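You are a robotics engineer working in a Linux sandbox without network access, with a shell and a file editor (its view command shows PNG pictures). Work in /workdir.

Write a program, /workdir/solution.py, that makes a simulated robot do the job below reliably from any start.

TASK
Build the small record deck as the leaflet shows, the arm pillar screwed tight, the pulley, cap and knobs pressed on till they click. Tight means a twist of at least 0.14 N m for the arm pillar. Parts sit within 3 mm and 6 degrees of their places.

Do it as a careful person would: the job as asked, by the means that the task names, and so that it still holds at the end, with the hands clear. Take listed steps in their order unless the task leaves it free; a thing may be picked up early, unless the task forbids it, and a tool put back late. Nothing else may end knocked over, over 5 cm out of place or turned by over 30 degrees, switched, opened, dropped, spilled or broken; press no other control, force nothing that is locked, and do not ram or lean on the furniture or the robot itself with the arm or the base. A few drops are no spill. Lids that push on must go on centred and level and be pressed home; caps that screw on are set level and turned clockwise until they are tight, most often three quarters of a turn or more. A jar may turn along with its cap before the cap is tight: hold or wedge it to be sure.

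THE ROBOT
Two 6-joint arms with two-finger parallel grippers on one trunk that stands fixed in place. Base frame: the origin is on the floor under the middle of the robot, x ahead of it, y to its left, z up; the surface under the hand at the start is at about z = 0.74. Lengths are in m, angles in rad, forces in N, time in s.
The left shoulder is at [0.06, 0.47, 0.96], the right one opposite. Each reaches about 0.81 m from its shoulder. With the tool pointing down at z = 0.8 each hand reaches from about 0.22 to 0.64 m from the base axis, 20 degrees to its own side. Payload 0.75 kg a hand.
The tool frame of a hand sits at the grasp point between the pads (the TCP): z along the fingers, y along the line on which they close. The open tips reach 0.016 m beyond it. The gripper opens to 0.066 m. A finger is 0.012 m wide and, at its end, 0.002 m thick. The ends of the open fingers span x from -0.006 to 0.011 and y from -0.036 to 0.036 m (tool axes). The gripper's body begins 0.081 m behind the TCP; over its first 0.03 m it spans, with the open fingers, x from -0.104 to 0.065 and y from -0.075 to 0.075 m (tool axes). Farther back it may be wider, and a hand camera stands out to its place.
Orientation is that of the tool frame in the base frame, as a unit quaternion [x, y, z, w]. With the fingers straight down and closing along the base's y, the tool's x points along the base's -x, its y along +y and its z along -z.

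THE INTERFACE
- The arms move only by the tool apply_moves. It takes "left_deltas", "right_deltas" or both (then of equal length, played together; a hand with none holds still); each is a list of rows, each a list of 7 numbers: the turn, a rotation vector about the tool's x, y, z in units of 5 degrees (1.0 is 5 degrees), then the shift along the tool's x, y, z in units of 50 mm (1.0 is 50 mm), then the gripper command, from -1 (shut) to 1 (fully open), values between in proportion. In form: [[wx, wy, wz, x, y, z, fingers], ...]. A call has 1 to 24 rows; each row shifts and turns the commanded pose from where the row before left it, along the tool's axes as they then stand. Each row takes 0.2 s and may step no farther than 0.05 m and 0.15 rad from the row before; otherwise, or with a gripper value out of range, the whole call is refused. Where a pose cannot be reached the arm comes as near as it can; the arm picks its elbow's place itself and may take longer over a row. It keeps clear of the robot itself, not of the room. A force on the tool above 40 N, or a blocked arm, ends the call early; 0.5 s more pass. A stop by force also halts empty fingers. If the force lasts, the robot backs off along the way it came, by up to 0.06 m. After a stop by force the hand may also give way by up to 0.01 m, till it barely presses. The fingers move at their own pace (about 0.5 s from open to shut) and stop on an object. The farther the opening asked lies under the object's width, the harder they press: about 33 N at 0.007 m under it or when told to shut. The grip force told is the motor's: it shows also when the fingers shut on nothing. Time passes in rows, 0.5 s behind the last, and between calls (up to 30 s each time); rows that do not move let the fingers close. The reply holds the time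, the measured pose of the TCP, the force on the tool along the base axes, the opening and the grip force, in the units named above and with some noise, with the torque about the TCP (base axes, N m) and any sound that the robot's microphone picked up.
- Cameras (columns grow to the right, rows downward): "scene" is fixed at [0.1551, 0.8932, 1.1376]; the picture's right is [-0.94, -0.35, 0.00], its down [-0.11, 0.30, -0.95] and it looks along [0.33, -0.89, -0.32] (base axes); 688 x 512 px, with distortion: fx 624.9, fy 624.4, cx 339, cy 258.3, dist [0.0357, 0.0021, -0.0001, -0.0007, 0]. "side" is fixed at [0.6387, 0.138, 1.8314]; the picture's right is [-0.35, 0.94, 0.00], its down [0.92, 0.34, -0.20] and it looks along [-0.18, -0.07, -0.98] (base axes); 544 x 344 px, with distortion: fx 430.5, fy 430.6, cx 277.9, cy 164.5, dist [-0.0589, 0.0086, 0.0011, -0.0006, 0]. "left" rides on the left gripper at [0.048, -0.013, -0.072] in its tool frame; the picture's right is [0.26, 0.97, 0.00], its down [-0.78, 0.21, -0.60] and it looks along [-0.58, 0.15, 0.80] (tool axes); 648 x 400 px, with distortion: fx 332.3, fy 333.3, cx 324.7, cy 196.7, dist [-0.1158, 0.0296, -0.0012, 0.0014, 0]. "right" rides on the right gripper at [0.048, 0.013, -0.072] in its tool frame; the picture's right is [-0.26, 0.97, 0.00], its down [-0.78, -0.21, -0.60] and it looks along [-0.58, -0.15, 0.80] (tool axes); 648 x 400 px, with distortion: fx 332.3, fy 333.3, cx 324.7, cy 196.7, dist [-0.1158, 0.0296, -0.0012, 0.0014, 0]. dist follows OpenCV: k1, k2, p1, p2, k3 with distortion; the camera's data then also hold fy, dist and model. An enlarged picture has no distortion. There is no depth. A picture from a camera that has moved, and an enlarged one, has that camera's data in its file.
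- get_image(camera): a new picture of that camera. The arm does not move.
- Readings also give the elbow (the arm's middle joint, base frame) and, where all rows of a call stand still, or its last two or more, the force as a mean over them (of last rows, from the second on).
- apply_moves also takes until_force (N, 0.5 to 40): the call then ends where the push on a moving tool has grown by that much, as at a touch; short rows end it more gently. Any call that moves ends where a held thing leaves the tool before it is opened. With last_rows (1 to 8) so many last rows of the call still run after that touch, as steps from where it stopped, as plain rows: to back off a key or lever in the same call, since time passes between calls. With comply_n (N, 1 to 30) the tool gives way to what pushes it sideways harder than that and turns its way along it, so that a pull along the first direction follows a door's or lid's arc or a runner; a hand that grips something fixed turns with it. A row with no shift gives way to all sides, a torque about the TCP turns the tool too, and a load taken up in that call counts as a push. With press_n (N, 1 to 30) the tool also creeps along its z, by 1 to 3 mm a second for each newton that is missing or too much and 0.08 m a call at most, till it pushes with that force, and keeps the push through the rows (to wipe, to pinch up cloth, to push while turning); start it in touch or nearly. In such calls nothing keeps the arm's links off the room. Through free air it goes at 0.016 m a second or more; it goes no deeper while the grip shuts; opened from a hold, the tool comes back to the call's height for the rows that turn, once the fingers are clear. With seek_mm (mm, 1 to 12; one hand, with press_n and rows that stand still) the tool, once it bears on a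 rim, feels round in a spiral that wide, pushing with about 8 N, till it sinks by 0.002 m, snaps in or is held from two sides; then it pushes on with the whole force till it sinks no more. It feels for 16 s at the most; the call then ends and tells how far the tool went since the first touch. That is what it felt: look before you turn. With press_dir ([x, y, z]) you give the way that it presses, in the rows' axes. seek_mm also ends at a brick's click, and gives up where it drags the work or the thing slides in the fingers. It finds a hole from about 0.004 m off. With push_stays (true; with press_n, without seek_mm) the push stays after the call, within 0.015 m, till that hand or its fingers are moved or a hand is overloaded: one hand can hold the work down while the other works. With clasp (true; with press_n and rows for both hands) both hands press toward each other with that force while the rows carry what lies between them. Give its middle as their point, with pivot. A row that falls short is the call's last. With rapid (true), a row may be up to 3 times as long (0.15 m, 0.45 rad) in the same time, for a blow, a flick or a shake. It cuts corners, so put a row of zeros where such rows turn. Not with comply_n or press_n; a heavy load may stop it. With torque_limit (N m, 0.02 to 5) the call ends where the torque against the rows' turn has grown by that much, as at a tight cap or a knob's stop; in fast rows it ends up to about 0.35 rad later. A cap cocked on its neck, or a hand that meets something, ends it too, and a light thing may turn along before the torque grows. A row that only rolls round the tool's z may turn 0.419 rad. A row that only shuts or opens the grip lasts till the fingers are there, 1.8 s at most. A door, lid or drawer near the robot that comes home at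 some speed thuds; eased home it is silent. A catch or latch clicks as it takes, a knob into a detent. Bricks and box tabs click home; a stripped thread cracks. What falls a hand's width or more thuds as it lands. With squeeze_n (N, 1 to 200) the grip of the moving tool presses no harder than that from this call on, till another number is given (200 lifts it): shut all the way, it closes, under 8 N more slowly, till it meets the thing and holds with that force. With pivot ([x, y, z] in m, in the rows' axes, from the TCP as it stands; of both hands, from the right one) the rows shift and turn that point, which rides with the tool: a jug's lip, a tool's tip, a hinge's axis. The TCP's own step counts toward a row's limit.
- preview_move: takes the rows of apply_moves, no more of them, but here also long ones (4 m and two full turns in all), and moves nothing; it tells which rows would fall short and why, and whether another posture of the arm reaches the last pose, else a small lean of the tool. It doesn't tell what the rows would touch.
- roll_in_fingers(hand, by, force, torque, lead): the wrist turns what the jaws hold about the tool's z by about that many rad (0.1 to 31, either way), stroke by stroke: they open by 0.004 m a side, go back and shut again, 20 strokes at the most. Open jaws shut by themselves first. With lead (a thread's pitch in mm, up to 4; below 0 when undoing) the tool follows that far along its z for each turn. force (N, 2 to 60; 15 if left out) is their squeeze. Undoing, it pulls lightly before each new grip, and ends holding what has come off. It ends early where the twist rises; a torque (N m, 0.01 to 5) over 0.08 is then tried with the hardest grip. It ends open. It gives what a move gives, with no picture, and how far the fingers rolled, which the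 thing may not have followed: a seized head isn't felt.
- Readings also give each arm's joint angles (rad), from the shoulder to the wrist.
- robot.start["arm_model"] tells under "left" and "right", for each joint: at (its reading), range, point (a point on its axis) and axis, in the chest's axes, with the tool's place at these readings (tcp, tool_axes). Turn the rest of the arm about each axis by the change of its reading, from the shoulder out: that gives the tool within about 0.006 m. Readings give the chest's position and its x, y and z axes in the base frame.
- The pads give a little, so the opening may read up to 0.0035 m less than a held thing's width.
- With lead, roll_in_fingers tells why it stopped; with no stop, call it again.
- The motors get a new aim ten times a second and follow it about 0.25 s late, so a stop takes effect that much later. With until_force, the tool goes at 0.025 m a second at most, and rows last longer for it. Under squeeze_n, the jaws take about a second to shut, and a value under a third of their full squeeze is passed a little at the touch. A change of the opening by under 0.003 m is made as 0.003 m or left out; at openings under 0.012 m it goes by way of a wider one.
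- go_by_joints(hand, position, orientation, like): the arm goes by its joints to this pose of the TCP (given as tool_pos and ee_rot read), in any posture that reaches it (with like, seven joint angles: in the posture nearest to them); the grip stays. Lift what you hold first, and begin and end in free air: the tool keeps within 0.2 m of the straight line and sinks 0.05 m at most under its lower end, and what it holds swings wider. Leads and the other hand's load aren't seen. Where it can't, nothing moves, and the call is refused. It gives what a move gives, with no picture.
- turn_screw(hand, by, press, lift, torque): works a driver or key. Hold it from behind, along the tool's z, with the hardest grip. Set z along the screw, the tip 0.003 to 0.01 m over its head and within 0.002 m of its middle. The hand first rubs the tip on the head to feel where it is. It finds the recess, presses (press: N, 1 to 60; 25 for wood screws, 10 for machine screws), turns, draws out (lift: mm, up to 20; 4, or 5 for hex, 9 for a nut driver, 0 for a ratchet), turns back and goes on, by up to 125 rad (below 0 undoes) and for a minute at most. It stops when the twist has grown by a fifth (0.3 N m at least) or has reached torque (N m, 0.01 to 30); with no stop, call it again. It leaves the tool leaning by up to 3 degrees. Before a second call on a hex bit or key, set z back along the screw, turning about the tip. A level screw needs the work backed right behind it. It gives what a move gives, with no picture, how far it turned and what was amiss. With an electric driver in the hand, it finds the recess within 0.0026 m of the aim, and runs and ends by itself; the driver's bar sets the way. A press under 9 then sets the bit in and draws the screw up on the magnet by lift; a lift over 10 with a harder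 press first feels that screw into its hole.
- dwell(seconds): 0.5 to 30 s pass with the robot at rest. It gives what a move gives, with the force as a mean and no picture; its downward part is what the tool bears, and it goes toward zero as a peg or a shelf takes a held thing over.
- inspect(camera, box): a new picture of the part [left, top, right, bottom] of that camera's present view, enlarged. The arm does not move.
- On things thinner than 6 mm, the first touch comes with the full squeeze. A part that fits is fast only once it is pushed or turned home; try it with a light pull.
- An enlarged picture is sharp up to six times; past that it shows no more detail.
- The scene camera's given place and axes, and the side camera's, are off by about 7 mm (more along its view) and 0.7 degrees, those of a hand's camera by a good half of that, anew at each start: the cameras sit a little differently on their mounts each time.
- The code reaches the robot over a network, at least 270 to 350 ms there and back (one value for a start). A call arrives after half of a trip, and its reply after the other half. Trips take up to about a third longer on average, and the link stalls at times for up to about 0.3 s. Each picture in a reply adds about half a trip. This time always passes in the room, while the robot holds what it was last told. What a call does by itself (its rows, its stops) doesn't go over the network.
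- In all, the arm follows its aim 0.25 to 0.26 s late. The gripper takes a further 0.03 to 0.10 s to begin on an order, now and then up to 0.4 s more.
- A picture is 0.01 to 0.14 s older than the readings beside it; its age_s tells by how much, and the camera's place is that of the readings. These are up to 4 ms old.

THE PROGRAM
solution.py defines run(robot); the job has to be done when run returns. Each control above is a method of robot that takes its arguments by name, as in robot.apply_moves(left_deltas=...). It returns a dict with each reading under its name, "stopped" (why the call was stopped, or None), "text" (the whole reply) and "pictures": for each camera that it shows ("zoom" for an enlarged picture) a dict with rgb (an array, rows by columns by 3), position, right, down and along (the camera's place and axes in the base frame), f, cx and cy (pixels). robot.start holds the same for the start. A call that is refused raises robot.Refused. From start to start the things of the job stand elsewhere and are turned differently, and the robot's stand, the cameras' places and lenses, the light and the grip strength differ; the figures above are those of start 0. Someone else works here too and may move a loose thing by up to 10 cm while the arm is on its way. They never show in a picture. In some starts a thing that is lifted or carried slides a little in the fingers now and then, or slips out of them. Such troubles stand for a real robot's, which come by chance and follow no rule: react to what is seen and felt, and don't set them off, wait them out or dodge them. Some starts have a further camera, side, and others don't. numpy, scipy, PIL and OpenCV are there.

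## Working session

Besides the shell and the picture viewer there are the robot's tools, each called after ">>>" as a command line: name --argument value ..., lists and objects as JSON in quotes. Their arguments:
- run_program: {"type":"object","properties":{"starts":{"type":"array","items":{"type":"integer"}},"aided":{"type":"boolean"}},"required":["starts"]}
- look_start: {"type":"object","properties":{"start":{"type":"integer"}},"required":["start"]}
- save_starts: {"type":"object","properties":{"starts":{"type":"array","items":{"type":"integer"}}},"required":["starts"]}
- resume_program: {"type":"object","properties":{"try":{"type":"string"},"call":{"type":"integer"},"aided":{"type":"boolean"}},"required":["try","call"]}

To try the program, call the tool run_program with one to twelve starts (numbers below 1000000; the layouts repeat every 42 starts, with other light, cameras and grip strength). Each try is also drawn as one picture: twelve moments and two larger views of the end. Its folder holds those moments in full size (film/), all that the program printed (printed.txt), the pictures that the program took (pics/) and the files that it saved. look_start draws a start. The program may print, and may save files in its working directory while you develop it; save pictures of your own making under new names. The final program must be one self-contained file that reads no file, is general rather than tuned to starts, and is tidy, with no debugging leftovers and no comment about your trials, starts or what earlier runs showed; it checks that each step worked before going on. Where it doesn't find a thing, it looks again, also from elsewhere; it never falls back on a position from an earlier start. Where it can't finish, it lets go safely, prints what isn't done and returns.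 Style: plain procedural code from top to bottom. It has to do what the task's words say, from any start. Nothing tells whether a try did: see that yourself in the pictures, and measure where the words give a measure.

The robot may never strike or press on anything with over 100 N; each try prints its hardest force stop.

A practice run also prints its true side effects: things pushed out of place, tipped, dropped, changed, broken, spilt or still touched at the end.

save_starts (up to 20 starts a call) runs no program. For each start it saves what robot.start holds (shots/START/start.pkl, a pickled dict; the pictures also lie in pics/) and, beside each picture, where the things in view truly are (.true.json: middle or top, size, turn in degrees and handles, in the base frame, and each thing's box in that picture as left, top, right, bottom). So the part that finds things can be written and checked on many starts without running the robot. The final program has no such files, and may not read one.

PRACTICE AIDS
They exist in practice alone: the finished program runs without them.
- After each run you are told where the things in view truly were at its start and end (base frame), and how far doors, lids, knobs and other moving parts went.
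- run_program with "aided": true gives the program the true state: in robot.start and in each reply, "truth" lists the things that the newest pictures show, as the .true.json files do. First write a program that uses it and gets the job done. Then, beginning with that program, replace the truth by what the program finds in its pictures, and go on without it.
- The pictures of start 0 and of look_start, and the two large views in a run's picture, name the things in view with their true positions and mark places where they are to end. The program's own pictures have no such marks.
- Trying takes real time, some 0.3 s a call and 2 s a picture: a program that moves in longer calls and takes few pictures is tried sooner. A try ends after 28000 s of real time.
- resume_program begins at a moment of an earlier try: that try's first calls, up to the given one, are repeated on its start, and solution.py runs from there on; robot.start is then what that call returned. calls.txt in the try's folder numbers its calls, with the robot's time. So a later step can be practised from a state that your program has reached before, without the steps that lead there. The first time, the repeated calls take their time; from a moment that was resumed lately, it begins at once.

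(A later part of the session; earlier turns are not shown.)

```bash
cd /workdir && cat src/h_parts.py src/j_finding.py; sed -n 95,175p src/b_shapes.py; cat src/e_room.py
```

```text
# ---------------------------------------------------------------- the parts, their places and the ways to hold them
# A grip is (middle, closing axis, width) in the part's frame. A grasp is a tool pose in that frame. A stance is a way
# in which the part can lie on level ground.

UPRIGHT, INVERTED, LYING, SIDEWAYS = np.eye(3), rot(EX * np.pi), rot(EX * np.pi / 2), rot(EY * np.pi / 2)
GRASP_TILTS = np.array([0, 10, 18, 25, 32, 38, 42, 45, 48, 54, 65, 78, 90]) * DEG
PAD_POINTS = np.array([(3, 0, 4), (3.3, 0, 8), (3.6, 0, 11)]) * MM
FINGER_ROOM = 12 * MM
MASSES = {"platter": 0.3, "weight": 0.1}  # kg; the other parts are too light to matter.
PEDESTAL = cylinder(20, -12, 0, "green")  # The tone arm waits on a stand as wide as its hub; the fingers must stay above it.


def grasps_of(solids, grips):
    grasps = []
    tilts = np.unique(wrap(np.r_[GRASP_TILTS, -GRASP_TILTS, np.pi - GRASP_TILTS, np.pi + GRASP_TILTS]).round(6))
    for middle, closing, width in grips:
        points = hand_points(width * MM + FINGER_ROOM / 2)[0]
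        first = -EY if abs(closing[2]) > 0.5 else -EZ
        for tilt in tilts if closing[2] == 0 else [0]:
            along = rot(closing * tilt) @ first
            R = np.c_[np.cross(closing, along), closing, along]
            for shallow, pad in enumerate(PAD_POINTS):
                T = frame(np.array(middle) * MM - R @ pad, R)
                if not hidden(solids, carry(T, points), T[:3, 3] - 5 * along, -0.7 * MM).any():
                    grasps.append((T, width * MM, 0.06 * shallow ** 1.5))
    poses, widths, costs = (np.array(column) for column in zip(*grasps))
    return SimpleNamespace(poses=poses, widths=widths, costs=costs)


def make_part(name, label, colour, seat, depth, grips, stances, turns=36, two_faced=False, base=None, way=-EZ, mouth=(0, 0, 0),
              fastening=None):
    """`seat` is the part's final pose in the frame of its base (a part's name, or else the plinth). It gets there by
    sliding `depth` millimetres along `way`, `mouth` first. It looks the same after any of `turns` equal turns."""
    shape = SHAPES[name]
    middle = (shape.corners.min(0) + shape.corners.max(0)) / 2
    symmetries = [frame(R=rot(EZ * 2 * np.pi * n / turns)) for n in range(turns)]
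    if two_faced:
        symmetries += [T @ frame(2 * middle, INVERTED) for T in symmetries]
    grasps = grasps_of(shape.solids + (PEDESTAL.solids if name == "arm" else []), grips)
    return SimpleNamespace(
        name=name, label=label, colour=colour, core=max(shape.solids, key=lambda solid: np.ptp(solid.corners, axis=0).prod()),
        shape=shape, middle=middle, skin=skin(shape, (8 if name == "platter" else 5) * MM), seat=seat, depth=depth * MM,
        radius=np.linalg.norm(shape.corners - middle, axis=1).max(), grasps=grasps, stances=stances,
        symmetries=np.array(symmetries), round=turns > 4, two_faced=two_faced, base=base, way=way, mouth=np.array(mouth) * MM,
        fastening=fastening, stands=name not in ("spindle", "rest"), level=way[2] == 0, mass=MASSES.get(name, 0),
        pose=None, mounted=False, fastened=False, done=False, last_seen=None, not_at=[], places=None, move=None,
        mishaps=np.zeros((2, len(grasps.poses))), efforts=0, doubts=0, vain_searches=0, looked_ahead=False)


def seat_at(place, height=0, R=None):
    return frame((np.array(place) + EZ * height) * MM, R)


def round_grips(height, width, length):
    return [((0, 0, height), EY, width)] + [((0, 0, length / 2), way, length) for way in (EZ, -EZ)]


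def both_ways(middle, closing, width):
    return [(middle, closing, width), (middle, -closing, width)]


def list_parts():
    """The parts in the leaflet's order."""
    any_way = (UPRIGHT, INVERTED, LYING)
    box_ways = (UPRIGHT, SIDEWAYS, SIDEWAYS.T, INVERTED, LYING, LYING.T)
    hub_grips = [grip for turn in (-22, 0, 22) for grip in both_ways((0, 0, 11), rot(EZ * turn * DEG) @ EX, 22)]
    return [
        make_part("pulley", "motor pulley", "brass", seat_at(MOTOR_SHAFT, 1.5), 9.5, round_grips(9, 14, 15), any_way,
                  fastening="click"),
        make_part("idler", "idler wheel", "red", seat_at(IDLER_POST, 3.2), 13, round_grips(7.5, 40, 12), (UPRIGHT, LYING),
                  two_faced=True),
        make_part("spindle", "spindle", "metal", seat_at(BEARING, -22), 22, [((0, 0, 34), EY, 28)], (LYING, UPRIGHT)),
        make_part("platter", "platter", "cork", seat_at(BEARING, 4), 26, [((0, 0, 30), EY, 37)], (UPRIGHT,), mouth=(0, 0, 16)),
        make_part("rest", "arm rest", "cream", seat_at(SOCKET, -13), 13,
                  [((0, aside, 31), EX, 18) for aside in (0, -3, 3)] + [((0, 0, 31), EY, 12)], (LYING, SIDEWAYS, UPRIGHT), turns=2),
        make_part("pillar", "arm pillar", "black", seat_at(STUD, 0.2), 13.8, [((0, 0, 14), EY, 26)], (UPRIGHT, LYING),
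                  fastening="screw"),
        make_part("arm", "tone arm", "metal", seat_at(STUD, 24.2), 25, hub_grips, (UPRIGHT,), turns=1),
        make_part("cap", "pivot cap", "orange", seat_at((0, 0, 16)), 9, round_grips(8, 19, 14), any_way, base="arm",
                  fastening="click"),
        make_part("headshell", "headshell", "black", seat_at((0, -115.5, -6.8)), 13,
                  both_ways((0, -3, 14), EX, 16) + both_ways((0, 0, 13), EY, 30), box_ways,
                  turns=1, base="arm", way=EY, mouth=(0, 15, 14)),
        make_part("counterweight", "counterweight", "metal", seat_at((0, 25.5, 8), R=LYING.T), 23.5,
                  [((0, 0, 0), EY, 24), ((0, 0, 0), EZ, 18)], (LYING, UPRIGHT), two_faced=True, base="arm", way=-EY,
                  mouth=(0, 0, -9)),
        *[make_part("knob", label, "cream", seat_at(shaft, 2), 10, round_grips(9, 22, 16), any_way, fastening="click")
          for label, shaft in zip(("speed knob", "volume knob"), KNOB_SHAFTS)],
        make_part("weight", "record weight", "brass", seat_at((0, 0, 34)), 10, round_grips(9, 40, 16), any_way, base="platter")]


def part_named(name):
    return next(part for part in S.parts if part.name == name)


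def base_pose(part):
    return plinth_pose() if part.base is None else pose_of(part_named(part.base))


def run_in(part):
    """The straight move that takes the part from clear of its seat into it."""
    return base_pose(part)[:3, :3] @ part.way * (part.depth + 0.008)


def resting(part, R, place):
    """The part's pose when it lies turned like this with its middle over a place on the ground."""
    return frame(place - np.r_[(R @ part.middle)[:2], (part.shape.corners @ R[2]).min()], R)


def headings(part, stance, count):
    """The stance turned about the vertical, as far as that makes a difference."""
    return [stance] if part.round and abs(stance[2, 2]) > 0.9 else [
        rot(EZ * 2 * np.pi * n / count) @ stance for n in range(count)]


# ---------------------------------------------------------------- finding the parts
# Colours are judged against the board's green, as ranges of log(red / green), log(blue / green) and log(brightness).

COLOURS = {
    "black": ((0.04, 0.22), (0.03, 0.22), (-3, -0.35)), "brass": ((0.12, 0.36), (-0.7, -0.13), (-1.2, 1)),
    "cream": ((0.11, 0.22), (-0.11, 0.02), (-0.45, 0.9)), "metal": ((0.05, 0.18), (0.07, 0.28), (-1.4, 1)),
    "orange": ((0.48, 1.2), (-0.9, -0.17), (-1.2, 0.7)), "red": ((0.42, 1.3), (-0.05, 0.25), (-1.6, 0.3)),
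    "cork": ((0.28, 0.45), (-0.3, -0.1), (-0.6, 0.5)), "hole": ((-0.1, 1.2), (-0.9, 0.3), (-3, -0.75))}
COLOUR_SOFTNESS = (0.035, 0.04, 0.15)
SEARCH_STEP = 2 * MM
FAIR_MERIT, GOOD_MERIT, CLEAR_MERIT = 0.24, 0.37, 0.48


def learn_green(views):
    """Notes how the board looks in each hand's camera."""
    board = carry(S.board, np.mgrid[-380:381:10, -150:151:10, 0:1].reshape(3, -1).T * MM)
    for arm in S.arms:
        seen = np.vstack([sample(view.levels[0], project(view, board[shown(view, board)])[0])
                          for view in views if view.arm is arm])
        arm.green = np.median(seen[greenness(seen) > np.median(greenness(seen))], axis=0)


def colour_map(view, colour):
    """How well each pixel of the half-size picture matches the colour, from 0 to 1."""
    if colour not in view.cache:
        red, green, blue = cv2.split(np.log((level(view, 1) + np.float32(12)) / (view.arm.green + 12)))
        tints = (red - green, blue - green, (red + green + blue) / 3)
        miss = sum(((tint - np.clip(tint, *span)) / soft) ** 2
                   for tint, span, soft in zip(tints, COLOURS[colour], COLOUR_SOFTNESS))
        view.cache[colour] = np.exp(-0.5 * miss).astype(np.float16)
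    return view.cache[colour]


def colour_charts(views, colours):
    """Maps of where the views agree on each colour with edges nearby, at three heights over the ground."""
    points = carry(S.board, np.moveaxis(np.mgrid[-600:600:3, -240:240:3, 0:1][..., 0], 0, -1) * MM)
    points[..., 2] = height_at(fixed_ground(), points)
    raised = points + EZ * np.array([9, 20, 33]).reshape(3, 1, 1, 1) * MM
    charts, total = {colour: np.zeros(raised.shape[:3]) for colour in colours}, np.full(raised.shape[:3], 0.1)
    for view in views:
        distance = np.linalg.norm(raised - view.pose[:3, 3], axis=3)
        seen = distance < 0.45
        seen[seen] = shown(view, raised[seen])
        column, row = np.round(project(view, raised[seen])[0] / 2).astype(int).T
        weight = (0.25 / np.maximum(distance[seen], 0.2)) ** 3
        busy = np.minimum(0.15 + 2.5 * cv2.GaussianBlur(edge_maps(view, 1).astype(np.float32).max(0), (0, 0), 2), 1)[row, column]
        total[seen] += weight
        for colour in colours:
            charts[colour][seen] += weight * busy * colour_map(view, colour)[row, column]
    return {colour: chart / total for colour, chart in charts.items()}, points


def likely_places(part, charts, points):
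    """The places where a patch of the part's colour and size stands out, the clearest first."""
    size = (0.65 if part.colour == "red" else 0.5) * part.core.bound / (3 * MM)
    standing_out = np.max([cv2.GaussianBlur(chart, (0, 0), size) - 0.8 * cv2.GaussianBlur(chart, (0, 0), 2.5 * size)
                           for chart in charts[part.colour]], axis=0)
    peaks = (standing_out >= cv2.dilate(standing_out, np.ones((9, 9)))) & (standing_out > 0.12 * standing_out.max())
    return points[peaks][np.argsort(-standing_out[peaks])]


def visible_patches(shape, T, view):
    """The pixels and colours of the sample points on those faces of the shape that the view shows."""
    points, normals, colours = shape.patches
    eye = carry(inv(T), view.pose[:3, 3])
    seen = np.flatnonzero((unit(eye - points) * normals).sum(1) > 0.25)
    seen = seen[~hidden(shape.solids, points[seen], eye) & shown(view, carry(T, points[seen]))]
    return project(view, carry(T, points[seen]))[0], colours[seen]


def lookup(maps, layers, pixels):
    spots = np.clip(np.round(pixels).astype(int), 0, np.array(maps.shape[:0:-1]) - 1)
    return maps[layers, spots[..., 1], spots[..., 0]].astype(np.float32)


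def colour_matches(shape, T, view, offsets):
    """How well each visible patch has its colour, for each of these offsets in the picture."""
    pixels, colours = visible_patches(shape, T, view)
    matches = np.zeros((len(offsets), len(pixels)))
    for colour in set(colours):
        matches[:, colours == colour] = lookup(colour_map(view, colour)[None], 0, (pixels[colours == colour] + offsets[:, None]) / 2)
    return np.where(colours == "metal", 0.65 + 0.25 * matches, matches)  # Bare metal mirrors whatever is near.


def merit(edges, colours):
    return edges * (0.25 + 0.75 * colours)


def orientations(part, place):
    """The ways in which the part may lie at this place: level, tipped over the board's edge, as it is thought to lie
    or, near where it was lost, leaning on something."""
    level_ways = [R for stance in part.stances for R in headings(part, stance, 60 if part.name == "arm" else 18)]
    local, tipped = carry(inv(S.board), place), []
    for axis, half in ((EX, 0.39), (EY, 0.16)):
        if abs(abs(local @ axis) - half) < 0.022 and part.radius < 0.05:
            tipped += [(np.cross(EZ, S.board[:3, :3] @ axis * np.sign(local @ axis)), R) for R in level_ways[:19]]
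    if part.pose is None and part.last_seen is not None and norm((place - part.last_seen)[:2]) < 0.1:
        tipped = [(hinge, R) for hinge in (EX, EY, -EX, -EY) for R in level_ways]
    turns = level_ways + [rot(hinge * tilt * DEG) @ R for hinge, R in tipped for tilt in (18, 38)]
    return turns if part.pose is None else turns + [part.pose[:3, :3]]


def pose_guesses(part, views, place, reach, ground):
    """For each orientation, the best pose of the part on the ground within reach of the place; the best first."""
    steps = np.arange(-reach, reach + 1e-6, SEARCH_STEP)
    shifts, guesses = np.array([(x, y, 0) for x in steps for y in steps]), []
    for R in orientations(part, place):
        T = frame((place - R @ part.core.centre) * (1, 1, 0), R)
        corners = carry(T, part.shape.corners)
        shifts[:, 2] = (height_at(ground, corners + shifts[:, None]) - corners[:, 2]).max(1)
        rise = EZ * np.median(shifts[:, 2])
        T, edges, colours = shifted(T, rise), [], []
        for view in views:
            _, pixels, normals, depth = visible_edges(part.shape, T, view, 3)
            if len(pixels) < 8:
                continue
            core = carry(T, part.core.centre)
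            offsets = project(view, core + shifts - rise)[0] - project(view, core)[0]
            n = int(np.clip(np.round(np.log2(0.7 * SEARCH_STEP * view.f / np.median(depth))), 0, 4))
            every = len(pixels) // 60 + 1
            ways = np.round(np.arctan2(normals[::every, 1], normals[::every, 0]) / (np.pi / 8)).astype(int) % 8
            edges.append(lookup(edge_maps(view, n), ways, (pixels[::every] + offsets[:, None]) / 2 ** n + 1))
            colours.append(colour_matches(part.shape, T, view, offsets))
        if edges:
            edges, colours = np.hstack(edges), np.hstack(colours)
            scores = merit(edges.sum(1) / (edges.shape[1] + 10), colours.sum(1) / (colours.shape[1] + 1))
            guesses.append((scores.max(), shifted(T, shifts[scores.argmax()] - rise)))
    return sorted(guesses, key=lambda guess: -guess[0])


def judge(part, pose, views):
    """The merit of a pose by its edges and the colours inside them; each view may be off by a millimetre or two.
    It is marked down if a whole piece of the shape is not to be seen."""
    fits = [fit_pose(part.shape, pose, [view], stiffness(1.5 * MM, 0.01), np.array([1.3, 0.8, 0.5]) * MM) for view in views]
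    colours = np.hstack([colour_matches(part.shape, fit.pose, view, np.zeros((1, 2))) for fit, view in zip(fits, views)])
    counts = np.array([min(fit.count, 120) for fit in fits])
    edges = np.exp(counts @ np.log([fit.score + 0.01 for fit in fits]) / (counts.sum() + 1e-9))
    pieces, matches = np.hstack([np.zeros((2, 0))] + [
        (term.edges[:, 12], best_matches(term, 0 * term.size, 0.8 * MM)[1]) for fit in fits for term in fit.terms])
    weakest = min((matches[pieces == n].mean() for n in set(pieces) - {-1} if (pieces == n).mean() > 0.12), default=1)
    edges *= np.interp(weakest, (0.12, 0.35), (0.55, 1)) * counts.sum() / (counts.sum() + 10)
    return merit(edges, colours.sum() / (colours.size + 1))


def about(T, point, prior):
    """A prior on the twist of a point of the thing, restated for the twist of the thing's frame."""
    lever = np.eye(6)
    lever[:3, 3:] = np.cross(T[:3, :3] @ point, np.eye(3))
    return lever.T @ prior @ lever


def refine(part, views, guess):
    prior = about(guess, part.middle, stiffness((4 * MM, 4 * MM, 2 * MM), (0.12, 0.12, 0.2)))
    widths = np.array([4, 2.5, 2, 1.3, 1][0 if part.radius > 0.05 else 2:]) * MM
    turns = (0, -7 * DEG, 7 * DEG) if 0.025 < part.radius < 0.05 and abs(guess[2, 2]) < 0.9 else (0,)
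    starts = [turned_about(guess, carry(guess, part.core.centre), turn) for turn in turns]
    fit = max((fit_pose(part.shape, T, views, prior, widths, guess) for T in starts), key=lambda fit: fit.score)
    fit.merit = judge(part, fit.pose, views) * (0.9 if fit.pose[2, 2] < -0.7 and not part.two_faced else 1)
    return fit


def views_of(place, radius, views, things):
    """The nearest views that show the place, with only those blockers that may hide something within the radius."""
    found = []
    for view in sorted(views, key=lambda view: norm(view.pose[:3, 3] - place)):
        eye, near = view.pose[:3, 3], []
        for shape, T in view.blockers + things:
            offsets = carry(T, [solid.centre for solid in shape.solids]) - eye
            along = np.clip(offsets @ unit(place - eye), 0, norm(place - eye))
            aside = np.linalg.norm(offsets - np.outer(along, unit(place - eye)), axis=1) - radius * along / norm(place - eye)
            solids = [solid for solid, gap in zip(shape.solids, aside) if gap < solid.bound]
            near += [(SimpleNamespace(solids=solids), T)] if solids else []
        view = SimpleNamespace(**{**vars(view), "blockers": near})
        if len(found) < 5 and shown(view, place + EZ * np.array([[0.012], [0.02]])).any():
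            found.append(view)
    return found


def search_part(part, views, places, reach, lift=0.0):
    """The best fit of the part near any of these places, on or this much above the ground; None if no view shows them."""
    ground, things = fixed_ground() + lift, bodies([part])[2:]
    sights = [views_of(place, part.radius * 1.5 + reach + 0.02, views, things) for place in places]
    guesses = [(score - 0.02 * rank, T, own) for place, own in zip(places, sights)
               for rank, (score, T) in enumerate(pose_guesses(part, own[:3], place, reach, ground)[:5])]
    fits = [refine(part, own, T) for _, T, own in sorted(guesses, key=lambda guess: -guess[0])[:10]]
    return max(fits, key=lambda fit: fit.merit, default=None)


def ruled_out(part, place):
    """Whether another part is known to lie at this place, or a look from near has not shown this one there."""
    others = [(carry(pose_of(other), other.core.centre), 0.85 * other.core.bound) for other in S.parts
              if other is not part and other.pose is not None and not (other.name == "platter" and other.mounted)]
    return any(norm((middle - place)[:2]) < radius for middle, radius in others + [(spot, 0.015) for spot in part.not_at])


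def find_parts(views):
    """Looks in these views for all parts whose place isn't known: clear fits at likely places count first, then
    clear fits elsewhere, then faint ones."""
    missing = sorted([part for part in S.parts if part.pose is None], key=lambda part: -part.radius)
    charts, points = colour_charts([facing(view, bodies()[2:]) for view in views], {part.colour for part in missing})
    for least, counts, reach in ((GOOD_MERIT, [6], 14), (GOOD_MERIT, [6, 16, 28], 14), (GOOD_MERIT, [6], 30), (0.17, [8], 14)):
        for part in missing:
            places = [place for place in likely_places(part, charts, points) if not ruled_out(part, place)]
            for first, last in zip([0] + counts, counts):
                if part.pose is None and places[first:last]:
                    fit = search_part(part, views, places[first:last], reach * MM + 0.1 * part.core.bound)
                    if fit and fit.merit > least:
                        part.pose = fit.pose
                        part.fit = fit

def shape_of(*pieces):
    edges = [np.c_[e[:, :12], np.full(len(e), n if p.solids else -1)] for n, p in enumerate(pieces) for e in p.edges]
    barrels = [b + (n,) for n, p in enumerate(pieces) for b in p.barrels]
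    solids = [s for p in pieces for s in p.solids]
    patches = [np.array(column) for column in zip(*[patch for p in pieces for patch in p.patches])]
    return SimpleNamespace(edges=np.vstack(edges) if edges else np.zeros((0, 13)), barrels=barrels, solids=solids,
                           patches=patches,
                           corners=np.vstack([s.corners for s in solids] or [np.zeros(3)]))


# The plinth's frame: the middle of its top, x to the right and y to the back as seen from the knobs' side.
BEARING, IDLER_POST, MOTOR_SHAFT = (-25, 8, 0), (-66, 48.2, 0), (-75.5, 21.8, 0)
STUD, SOCKET, KNOB_SHAFTS = (105, 55, 0), (105, -20, 0), ((-117, -75, 0), (56, -80, 0))
PLINTH_TOP = 36 * MM

PLINTH_PIECES = (
    block((-139.5, -99.5, -28.7), (139.5, 99.5, 0), "wood"),
    ring(10.9, 0.3, at=BEARING), ring(5.1, 0.3, at=BEARING),
    cylinder(7, 0, 3, "metal", at=IDLER_POST), cylinder(3, 3, 16, "metal", (0, 1), IDLER_POST),
    ring(9, 1, at=MOTOR_SHAFT), cylinder(2, 1, 11, "metal", (0, 0.8), MOTOR_SHAFT),
    cylinder(4, 0, 14, "metal", (0, 1), STUD),
    outline(np.array(SOCKET) + [(-5.3, -3.7, 0), (5.3, -3.7, 0), (5.3, 3.7, 0), (-5.3, 3.7, 0)], EZ),
    *[cylinder(6, 0, 2, "metal", at=at) for at in KNOB_SHAFTS],
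    *[cylinder(3, 2, 12, "metal", (0, 1), at) for at in KNOB_SHAFTS])
PLINTH_WITH_PLATTER = shape_of(*PLINTH_PIECES, cylinder(85, 4, 24, "metal", at=BEARING),
                               cylinder(83, 24, 26, "cork", at=BEARING), cylinder(18.5, 26, 38, "metal", at=BEARING))

SHAPES = {
    "plinth": shape_of(*PLINTH_PIECES),
    "idler": shape_of(cylinder(20, 0, 12, "red", middle="metal"),
                      ring(14.6, 12), ring(4.3, 12), ring(14.6, 0, -1), ring(4.3, 0, -1)),
    "pulley": shape_of(cylinder(7, 0, 15, "brass", (0, 1)), *ends(3.3, 15, "brass")),
    "spindle": shape_of(cylinder(5, 0, 24, "metal", (1, 0)), cylinder(14, 24, 42, "metal"),
                        cylinder(3.5, 42, 70, "metal", (0, 1))),
    "platter": shape_of(cylinder(85, 0, 20, "metal"), cylinder(83, 20, 22, "cork"), cylinder(18.5, 22, 34, "metal"),
                        ring(3.7, 34)),
    "rest": shape_of(block((-5, -3.5, 0), (5, 3.5, 13), "cream"), block((-9, -6, 13), (9, 6, 40), "cream"),
                     *[polyhedron([(side * x, y, z) for x, z in ((5, 40), (9, 40), (9, 50), (7, 50), (5, 47)) for y in (-6, 6)],
                                  "cream") for side in (-1, 1)]),
    "pillar": shape_of(cylinder(13, 0, 24, "black"), cylinder(4, 24, 49, "metal", (0, 1.2)), ring(5, 0, -1)),
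    "arm": shape_of(cylinder(11, 0, 16, "metal"), ring(4.2, 16),
                    cylinder(4, -100, -10, "metal", at=(0, 0, 8), axis=EY),
                    polyhedron([(x * half, y, 8 + z * half) for y, half in ((-100, 2.5), (-112.8, 2.5), (-114, 1.3))
                                for x in (-1, 1) for z in (-1, 1)], "metal"),
                    cylinder(5.5, 10, 16.5, "metal", at=(0, 0, 8), axis=EY),
                    cylinder(4, 16.5, 40, "metal", (0, 1), (0, 0, 8), EY)),
    "cap": shape_of(cylinder(9.5, 0, 14, "orange", (0, 1.5)), *ends(5, 14, "orange")),
    "headshell": shape_of(block((-8, -15, 7), (8, 15, 21), "black"), block((-6, -14, 0), (6, 10, 7), "red"),
                          outline([(-2.7, 15, 11.3), (2.7, 15, 11.3), (2.7, 15, 16.7), (-2.7, 15, 16.7)], EY)),
    "counterweight": shape_of(cylinder(12, -9, 9, "metal"), ring(5.3, 9), ring(5.3, -9, -1)),
    "weight": shape_of(cylinder(20, 0, 16, "brass", (0, 2)), *ends(5, 16, "brass")),
    "knob": shape_of(cylinder(11, 0, 16, "cream", (0, 1.5)), *ends(4, 16, "cream")),
}

# The board's frame: the middle of its top, with the plinth's axes as both are laid out.
BOARD_THICKNESS = 10 * MM
BOARD = shape_of(block((-390, -160, -10), (390, 160, 0), "green"))
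HOLDERS = shape_of(cylinder(11, 0, 12, "green", at=(194.5, 75, 0)), block((183, -4, 0), (206, 4, 22), "green"),
                   block((251, 8, 0), (256, 32, 4), "green"), block((274, 8, 0), (279, 32, 4), "green"),
                   block((321, -56.5, 0), (349.5, -32, 14.5), "green"), cylinder(10.5, 0, 22, "green", at=(-340, -110, 0)),
                   cylinder(3, 12, 24, "green", at=(194.5, 75, 0)))

# The gripper, in the tool frame. A finger's sections are (z, x from, x to, y from, y to), y from its pad outward.
FINGER_TIP = np.array([3.7, 0, 16]) * MM
FINGER_SECTIONS = ((16, -1.5, 9, 0.3, 1.5), (-20, -13.6, 19.7, 3.4, 16.5), (-42, -22, 28, 5, 23), (-81, -16, 20, 6, 26))
GRIPPER_BODY = shape_of(
    block((-24, -75, -108), (26, 75, -81), "black"), block((-26, -26, -230), (26, 26, -108), "black"),
    hull([(x, y, z) for x, z in ((24, -81), (42, -72), (57, -65), (69, -82), (52, -97), (24, -97)) for y in (-28, 28)]),
    hull([(x, y, z) for x, z in ((-24, -108), (-97, -98), (-110, -118), (-70, -150), (-24, -145)) for y in (-26, 26)]))


def fingers(gap):
    pieces = []
    for side in (-1, 1):
        sections = [[(x, side * (gap / MM / 2 + y), s[0]) for x in s[1:3] for y in s[3:5]] for s in FINGER_SECTIONS]
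        pieces += [hull(a + b) for a, b in zip(sections, sections[1:])]
    return shape_of(*pieces)


def finger_edges(gap):


# ---------------------------------------------------------------- free space
# The room is a map of heights on a millimetre grid, in three versions with growing margins round the things.

EXACT, TIGHT, ROOMY = 0, 1, 2
MAP_CORNER, MAP_SIZE = np.array([-0.1, -0.9]), (1100, 1800)


def cells(points):
    return np.round((points[..., :2] - MAP_CORNER) / MM).astype(np.int32)


def raise_ground(ground, corners):
    spots = cv2.convexHull(np.ascontiguousarray(cells(corners)[:, ::-1]))[:, 0]
    low, high = np.clip(spots.min(0), 0, None), np.clip(spots.max(0) + 1, 0, None)
    patch = ground[low[1]:high[1], low[0]:high[0]]
    if patch.size:
        np.maximum(patch, cv2.fillConvexPoly(np.zeros_like(patch), spots - low, float(corners[:, 2].max())), out=patch)


def bodies(without=()):
    """The shapes and poses of all that is known to stand on the table."""
    fixed = [] if S.board is None else [(BOARD, S.board), (HOLDERS, S.board), (SHAPES["plinth"], plinth_pose())]
    return fixed + [(part.shape, pose_of(part)) for part in S.parts
                    if part.pose is not None and not any(part is other for other in without)]


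def pose_of(part):
    """A mounted part's pose is kept in the plinth's frame."""
    return plinth_pose() @ part.pose if part.mounted else part.pose


def ground_map(things):
    """Heights of the table, the robot's stand, the leaflet behind the board and the given things."""
    ground = np.full(MAP_SIZE, TABLE_HEIGHT, np.float32)
    raise_ground(ground, np.array([(x, y, 0.85) for x in (-0.1, 0.185) for y in (-0.9, 0.9)]))
    for shoulder in SHOULDERS.values():
        raise_ground(ground, shoulder + np.array([(x, y, 0.04) for x in (-0.1, 0.1) for y in (-0.1, 0.1)]))
    if S.board is None:
        raise_ground(ground, np.array([(x, y, 0.85) for x in (0.2, 0.8) for y in (-0.7, 0.7)]))
    board = frame((0.44, 0, TABLE_HEIGHT + BOARD_THICKNESS), rot(EZ * -np.pi / 2)) if S.board is None else S.board
    for back in np.arange(0, 0.16, 0.008):
        raise_ground(ground, carry(board, [(x, y, 1.8 * back - 0.008) for x in (-0.3, 0.3) for y in (0.195 + back, 0.6)]))
    for shape, T in things:
        for solid in shape.solids:
            raise_ground(ground, carry(T, solid.corners))
    discs = [cv2.getStructuringElement(cv2.MORPH_ELLIPSE, (n, n)) for n in (5, 17)]
    return np.array([ground, cv2.dilate(ground, discs[0]), cv2.dilate(ground, discs[1]) + 4 * MM])


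def fixed_ground():
    """Heights of the table, the board, the tone arm's pedestal, the plinth and the platter on it, drawn in at their edges."""
    ground = np.full(MAP_SIZE, S.board[2, 3] - BOARD_THICKNESS, np.float32)
    raise_ground(ground, carry(S.board, BOARD.corners))
    raise_ground(ground, carry(S.board, HOLDERS.solids[0].corners))
    raise_ground(ground, carry(plinth_pose(), SHAPES["plinth"].solids[0].corners))
    for part in S.parts:
        if part.name == "platter" and part.mounted:
            raise_ground(ground, carry(pose_of(part), part.shape.solids[1].corners))
    return cv2.erode(ground, np.ones((5, 5)))


def height_at(ground, points):
    spots = np.clip(cells(points), 0, np.array(MAP_SIZE) - 1)
    return ground[spots[..., 0], spots[..., 1]]


def skin(shape, spacing):
    """Points on the surfaces of a shape's solids, about `spacing` apart."""
    points = []
    for solid in shape.solids:
        for a, b, c in solid.corners[ConvexHull(solid.corners).simplices]:
            n = int(max(norm(a - b), norm(b - c), norm(c - a)) / spacing * 1.5) + 1
            i, j = np.triu_indices(n + 1)
            points.append(a + np.outer(j / n, b - a) + np.outer(i / n, c - b))
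    points = np.vstack(points)
    points = points[np.argsort(-np.linalg.norm(points - points.mean(0), axis=1))]
    return points[np.unique(np.round(points / spacing), axis=0, return_index=True)[1]]


BODY_SKIN = skin(GRIPPER_BODY, 14 * MM)
FINGER_SKIN = np.r_[[p for p in skin(fingers(0), 3.5 * MM) if p[2] > -12 * MM],
                    [p for p in skin(fingers(0), 9 * MM) if p[2] <= -12 * MM]]


def hand_points(gap):
    """Points on the gripper, and for each the least map that it must clear: the exact one near the finger tips."""
    points = np.r_[FINGER_SKIN + np.outer(np.sign(FINGER_SKIN[:, 1]), EY * gap / 2), BODY_SKIN]
    return points, np.where(points[:, 2] < -25 * MM, TIGHT, EXACT)


def clearance(ground, T, points, maps):
    """The least height of the points over the ground, for one pose or a stack of them."""
    placed = points @ np.swapaxes(T[..., :3, :3], -1, -2) + T[..., None, :3, 3]
    spots = np.clip(cells(placed), 0, np.array(MAP_SIZE) - 1)
    return (placed[..., 2] - ground[maps, spots[..., 0], spots[..., 1]]).min(-1)
```

```bash
cd /workdir && ls && ls runs | tail -5 && ls runs/048* && wc -l src/*
```

```text
__pycache__
bundle.py
dev.py
ed.py
exp
final.py
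lg
mk
mont.py
pics
py
runs
shots
sol_038.py
sol_048.py
solution.py
sq
src
src_019
src_022
src_025
src_026
src_028
src_029b
src_033
src_034
src_037
src_042
src_047
start0
tmp
048_start583976
048_start600572
048_start808559
048_start808580
048_start854319
runs/048_start268569:
calls.txt
film.png
printed.txt
solution.py

runs/048_start295406:
calls.txt
film.png
printed.txt
solution.py

runs/048_start430324:
calls.txt
film.png
printed.txt
solution.py

runs/048_start474205:
calls.txt
film.png
printed.txt
solution.py

runs/048_start566233:
calls.txt
film.png
printed.txt
solution.py

runs/048_start583976:
calls.txt
film.png
printed.txt
solution.py

runs/048_start600572:
calls.txt
film.png
printed.txt
solution.py

runs/048_start808559:
calls.txt
film.png
printed.txt
solution.py

runs/048_start808580:
calls.txt
film.png
printed.txt
solution.py

runs/048_start854319:
calls.txt
film.png
printed.txt
solution.py
    93 src/a_geometry.py
   181 src/b_shapes.py
   230 src/c_vision.py
   111 src/d_arms.py
    97 src/e_room.py
   304 src/f_motion.py
   332 src/g_looking.py
   115 src/h_parts.py
   151 src/i_planning.py
   211 src/j_finding.py
   411 src/k_handling.py
   122 src/l_fastening.py
   128 src/m_room.py
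   192 src/n_job.py
    70 src/y_dev.py
  2748 total
```

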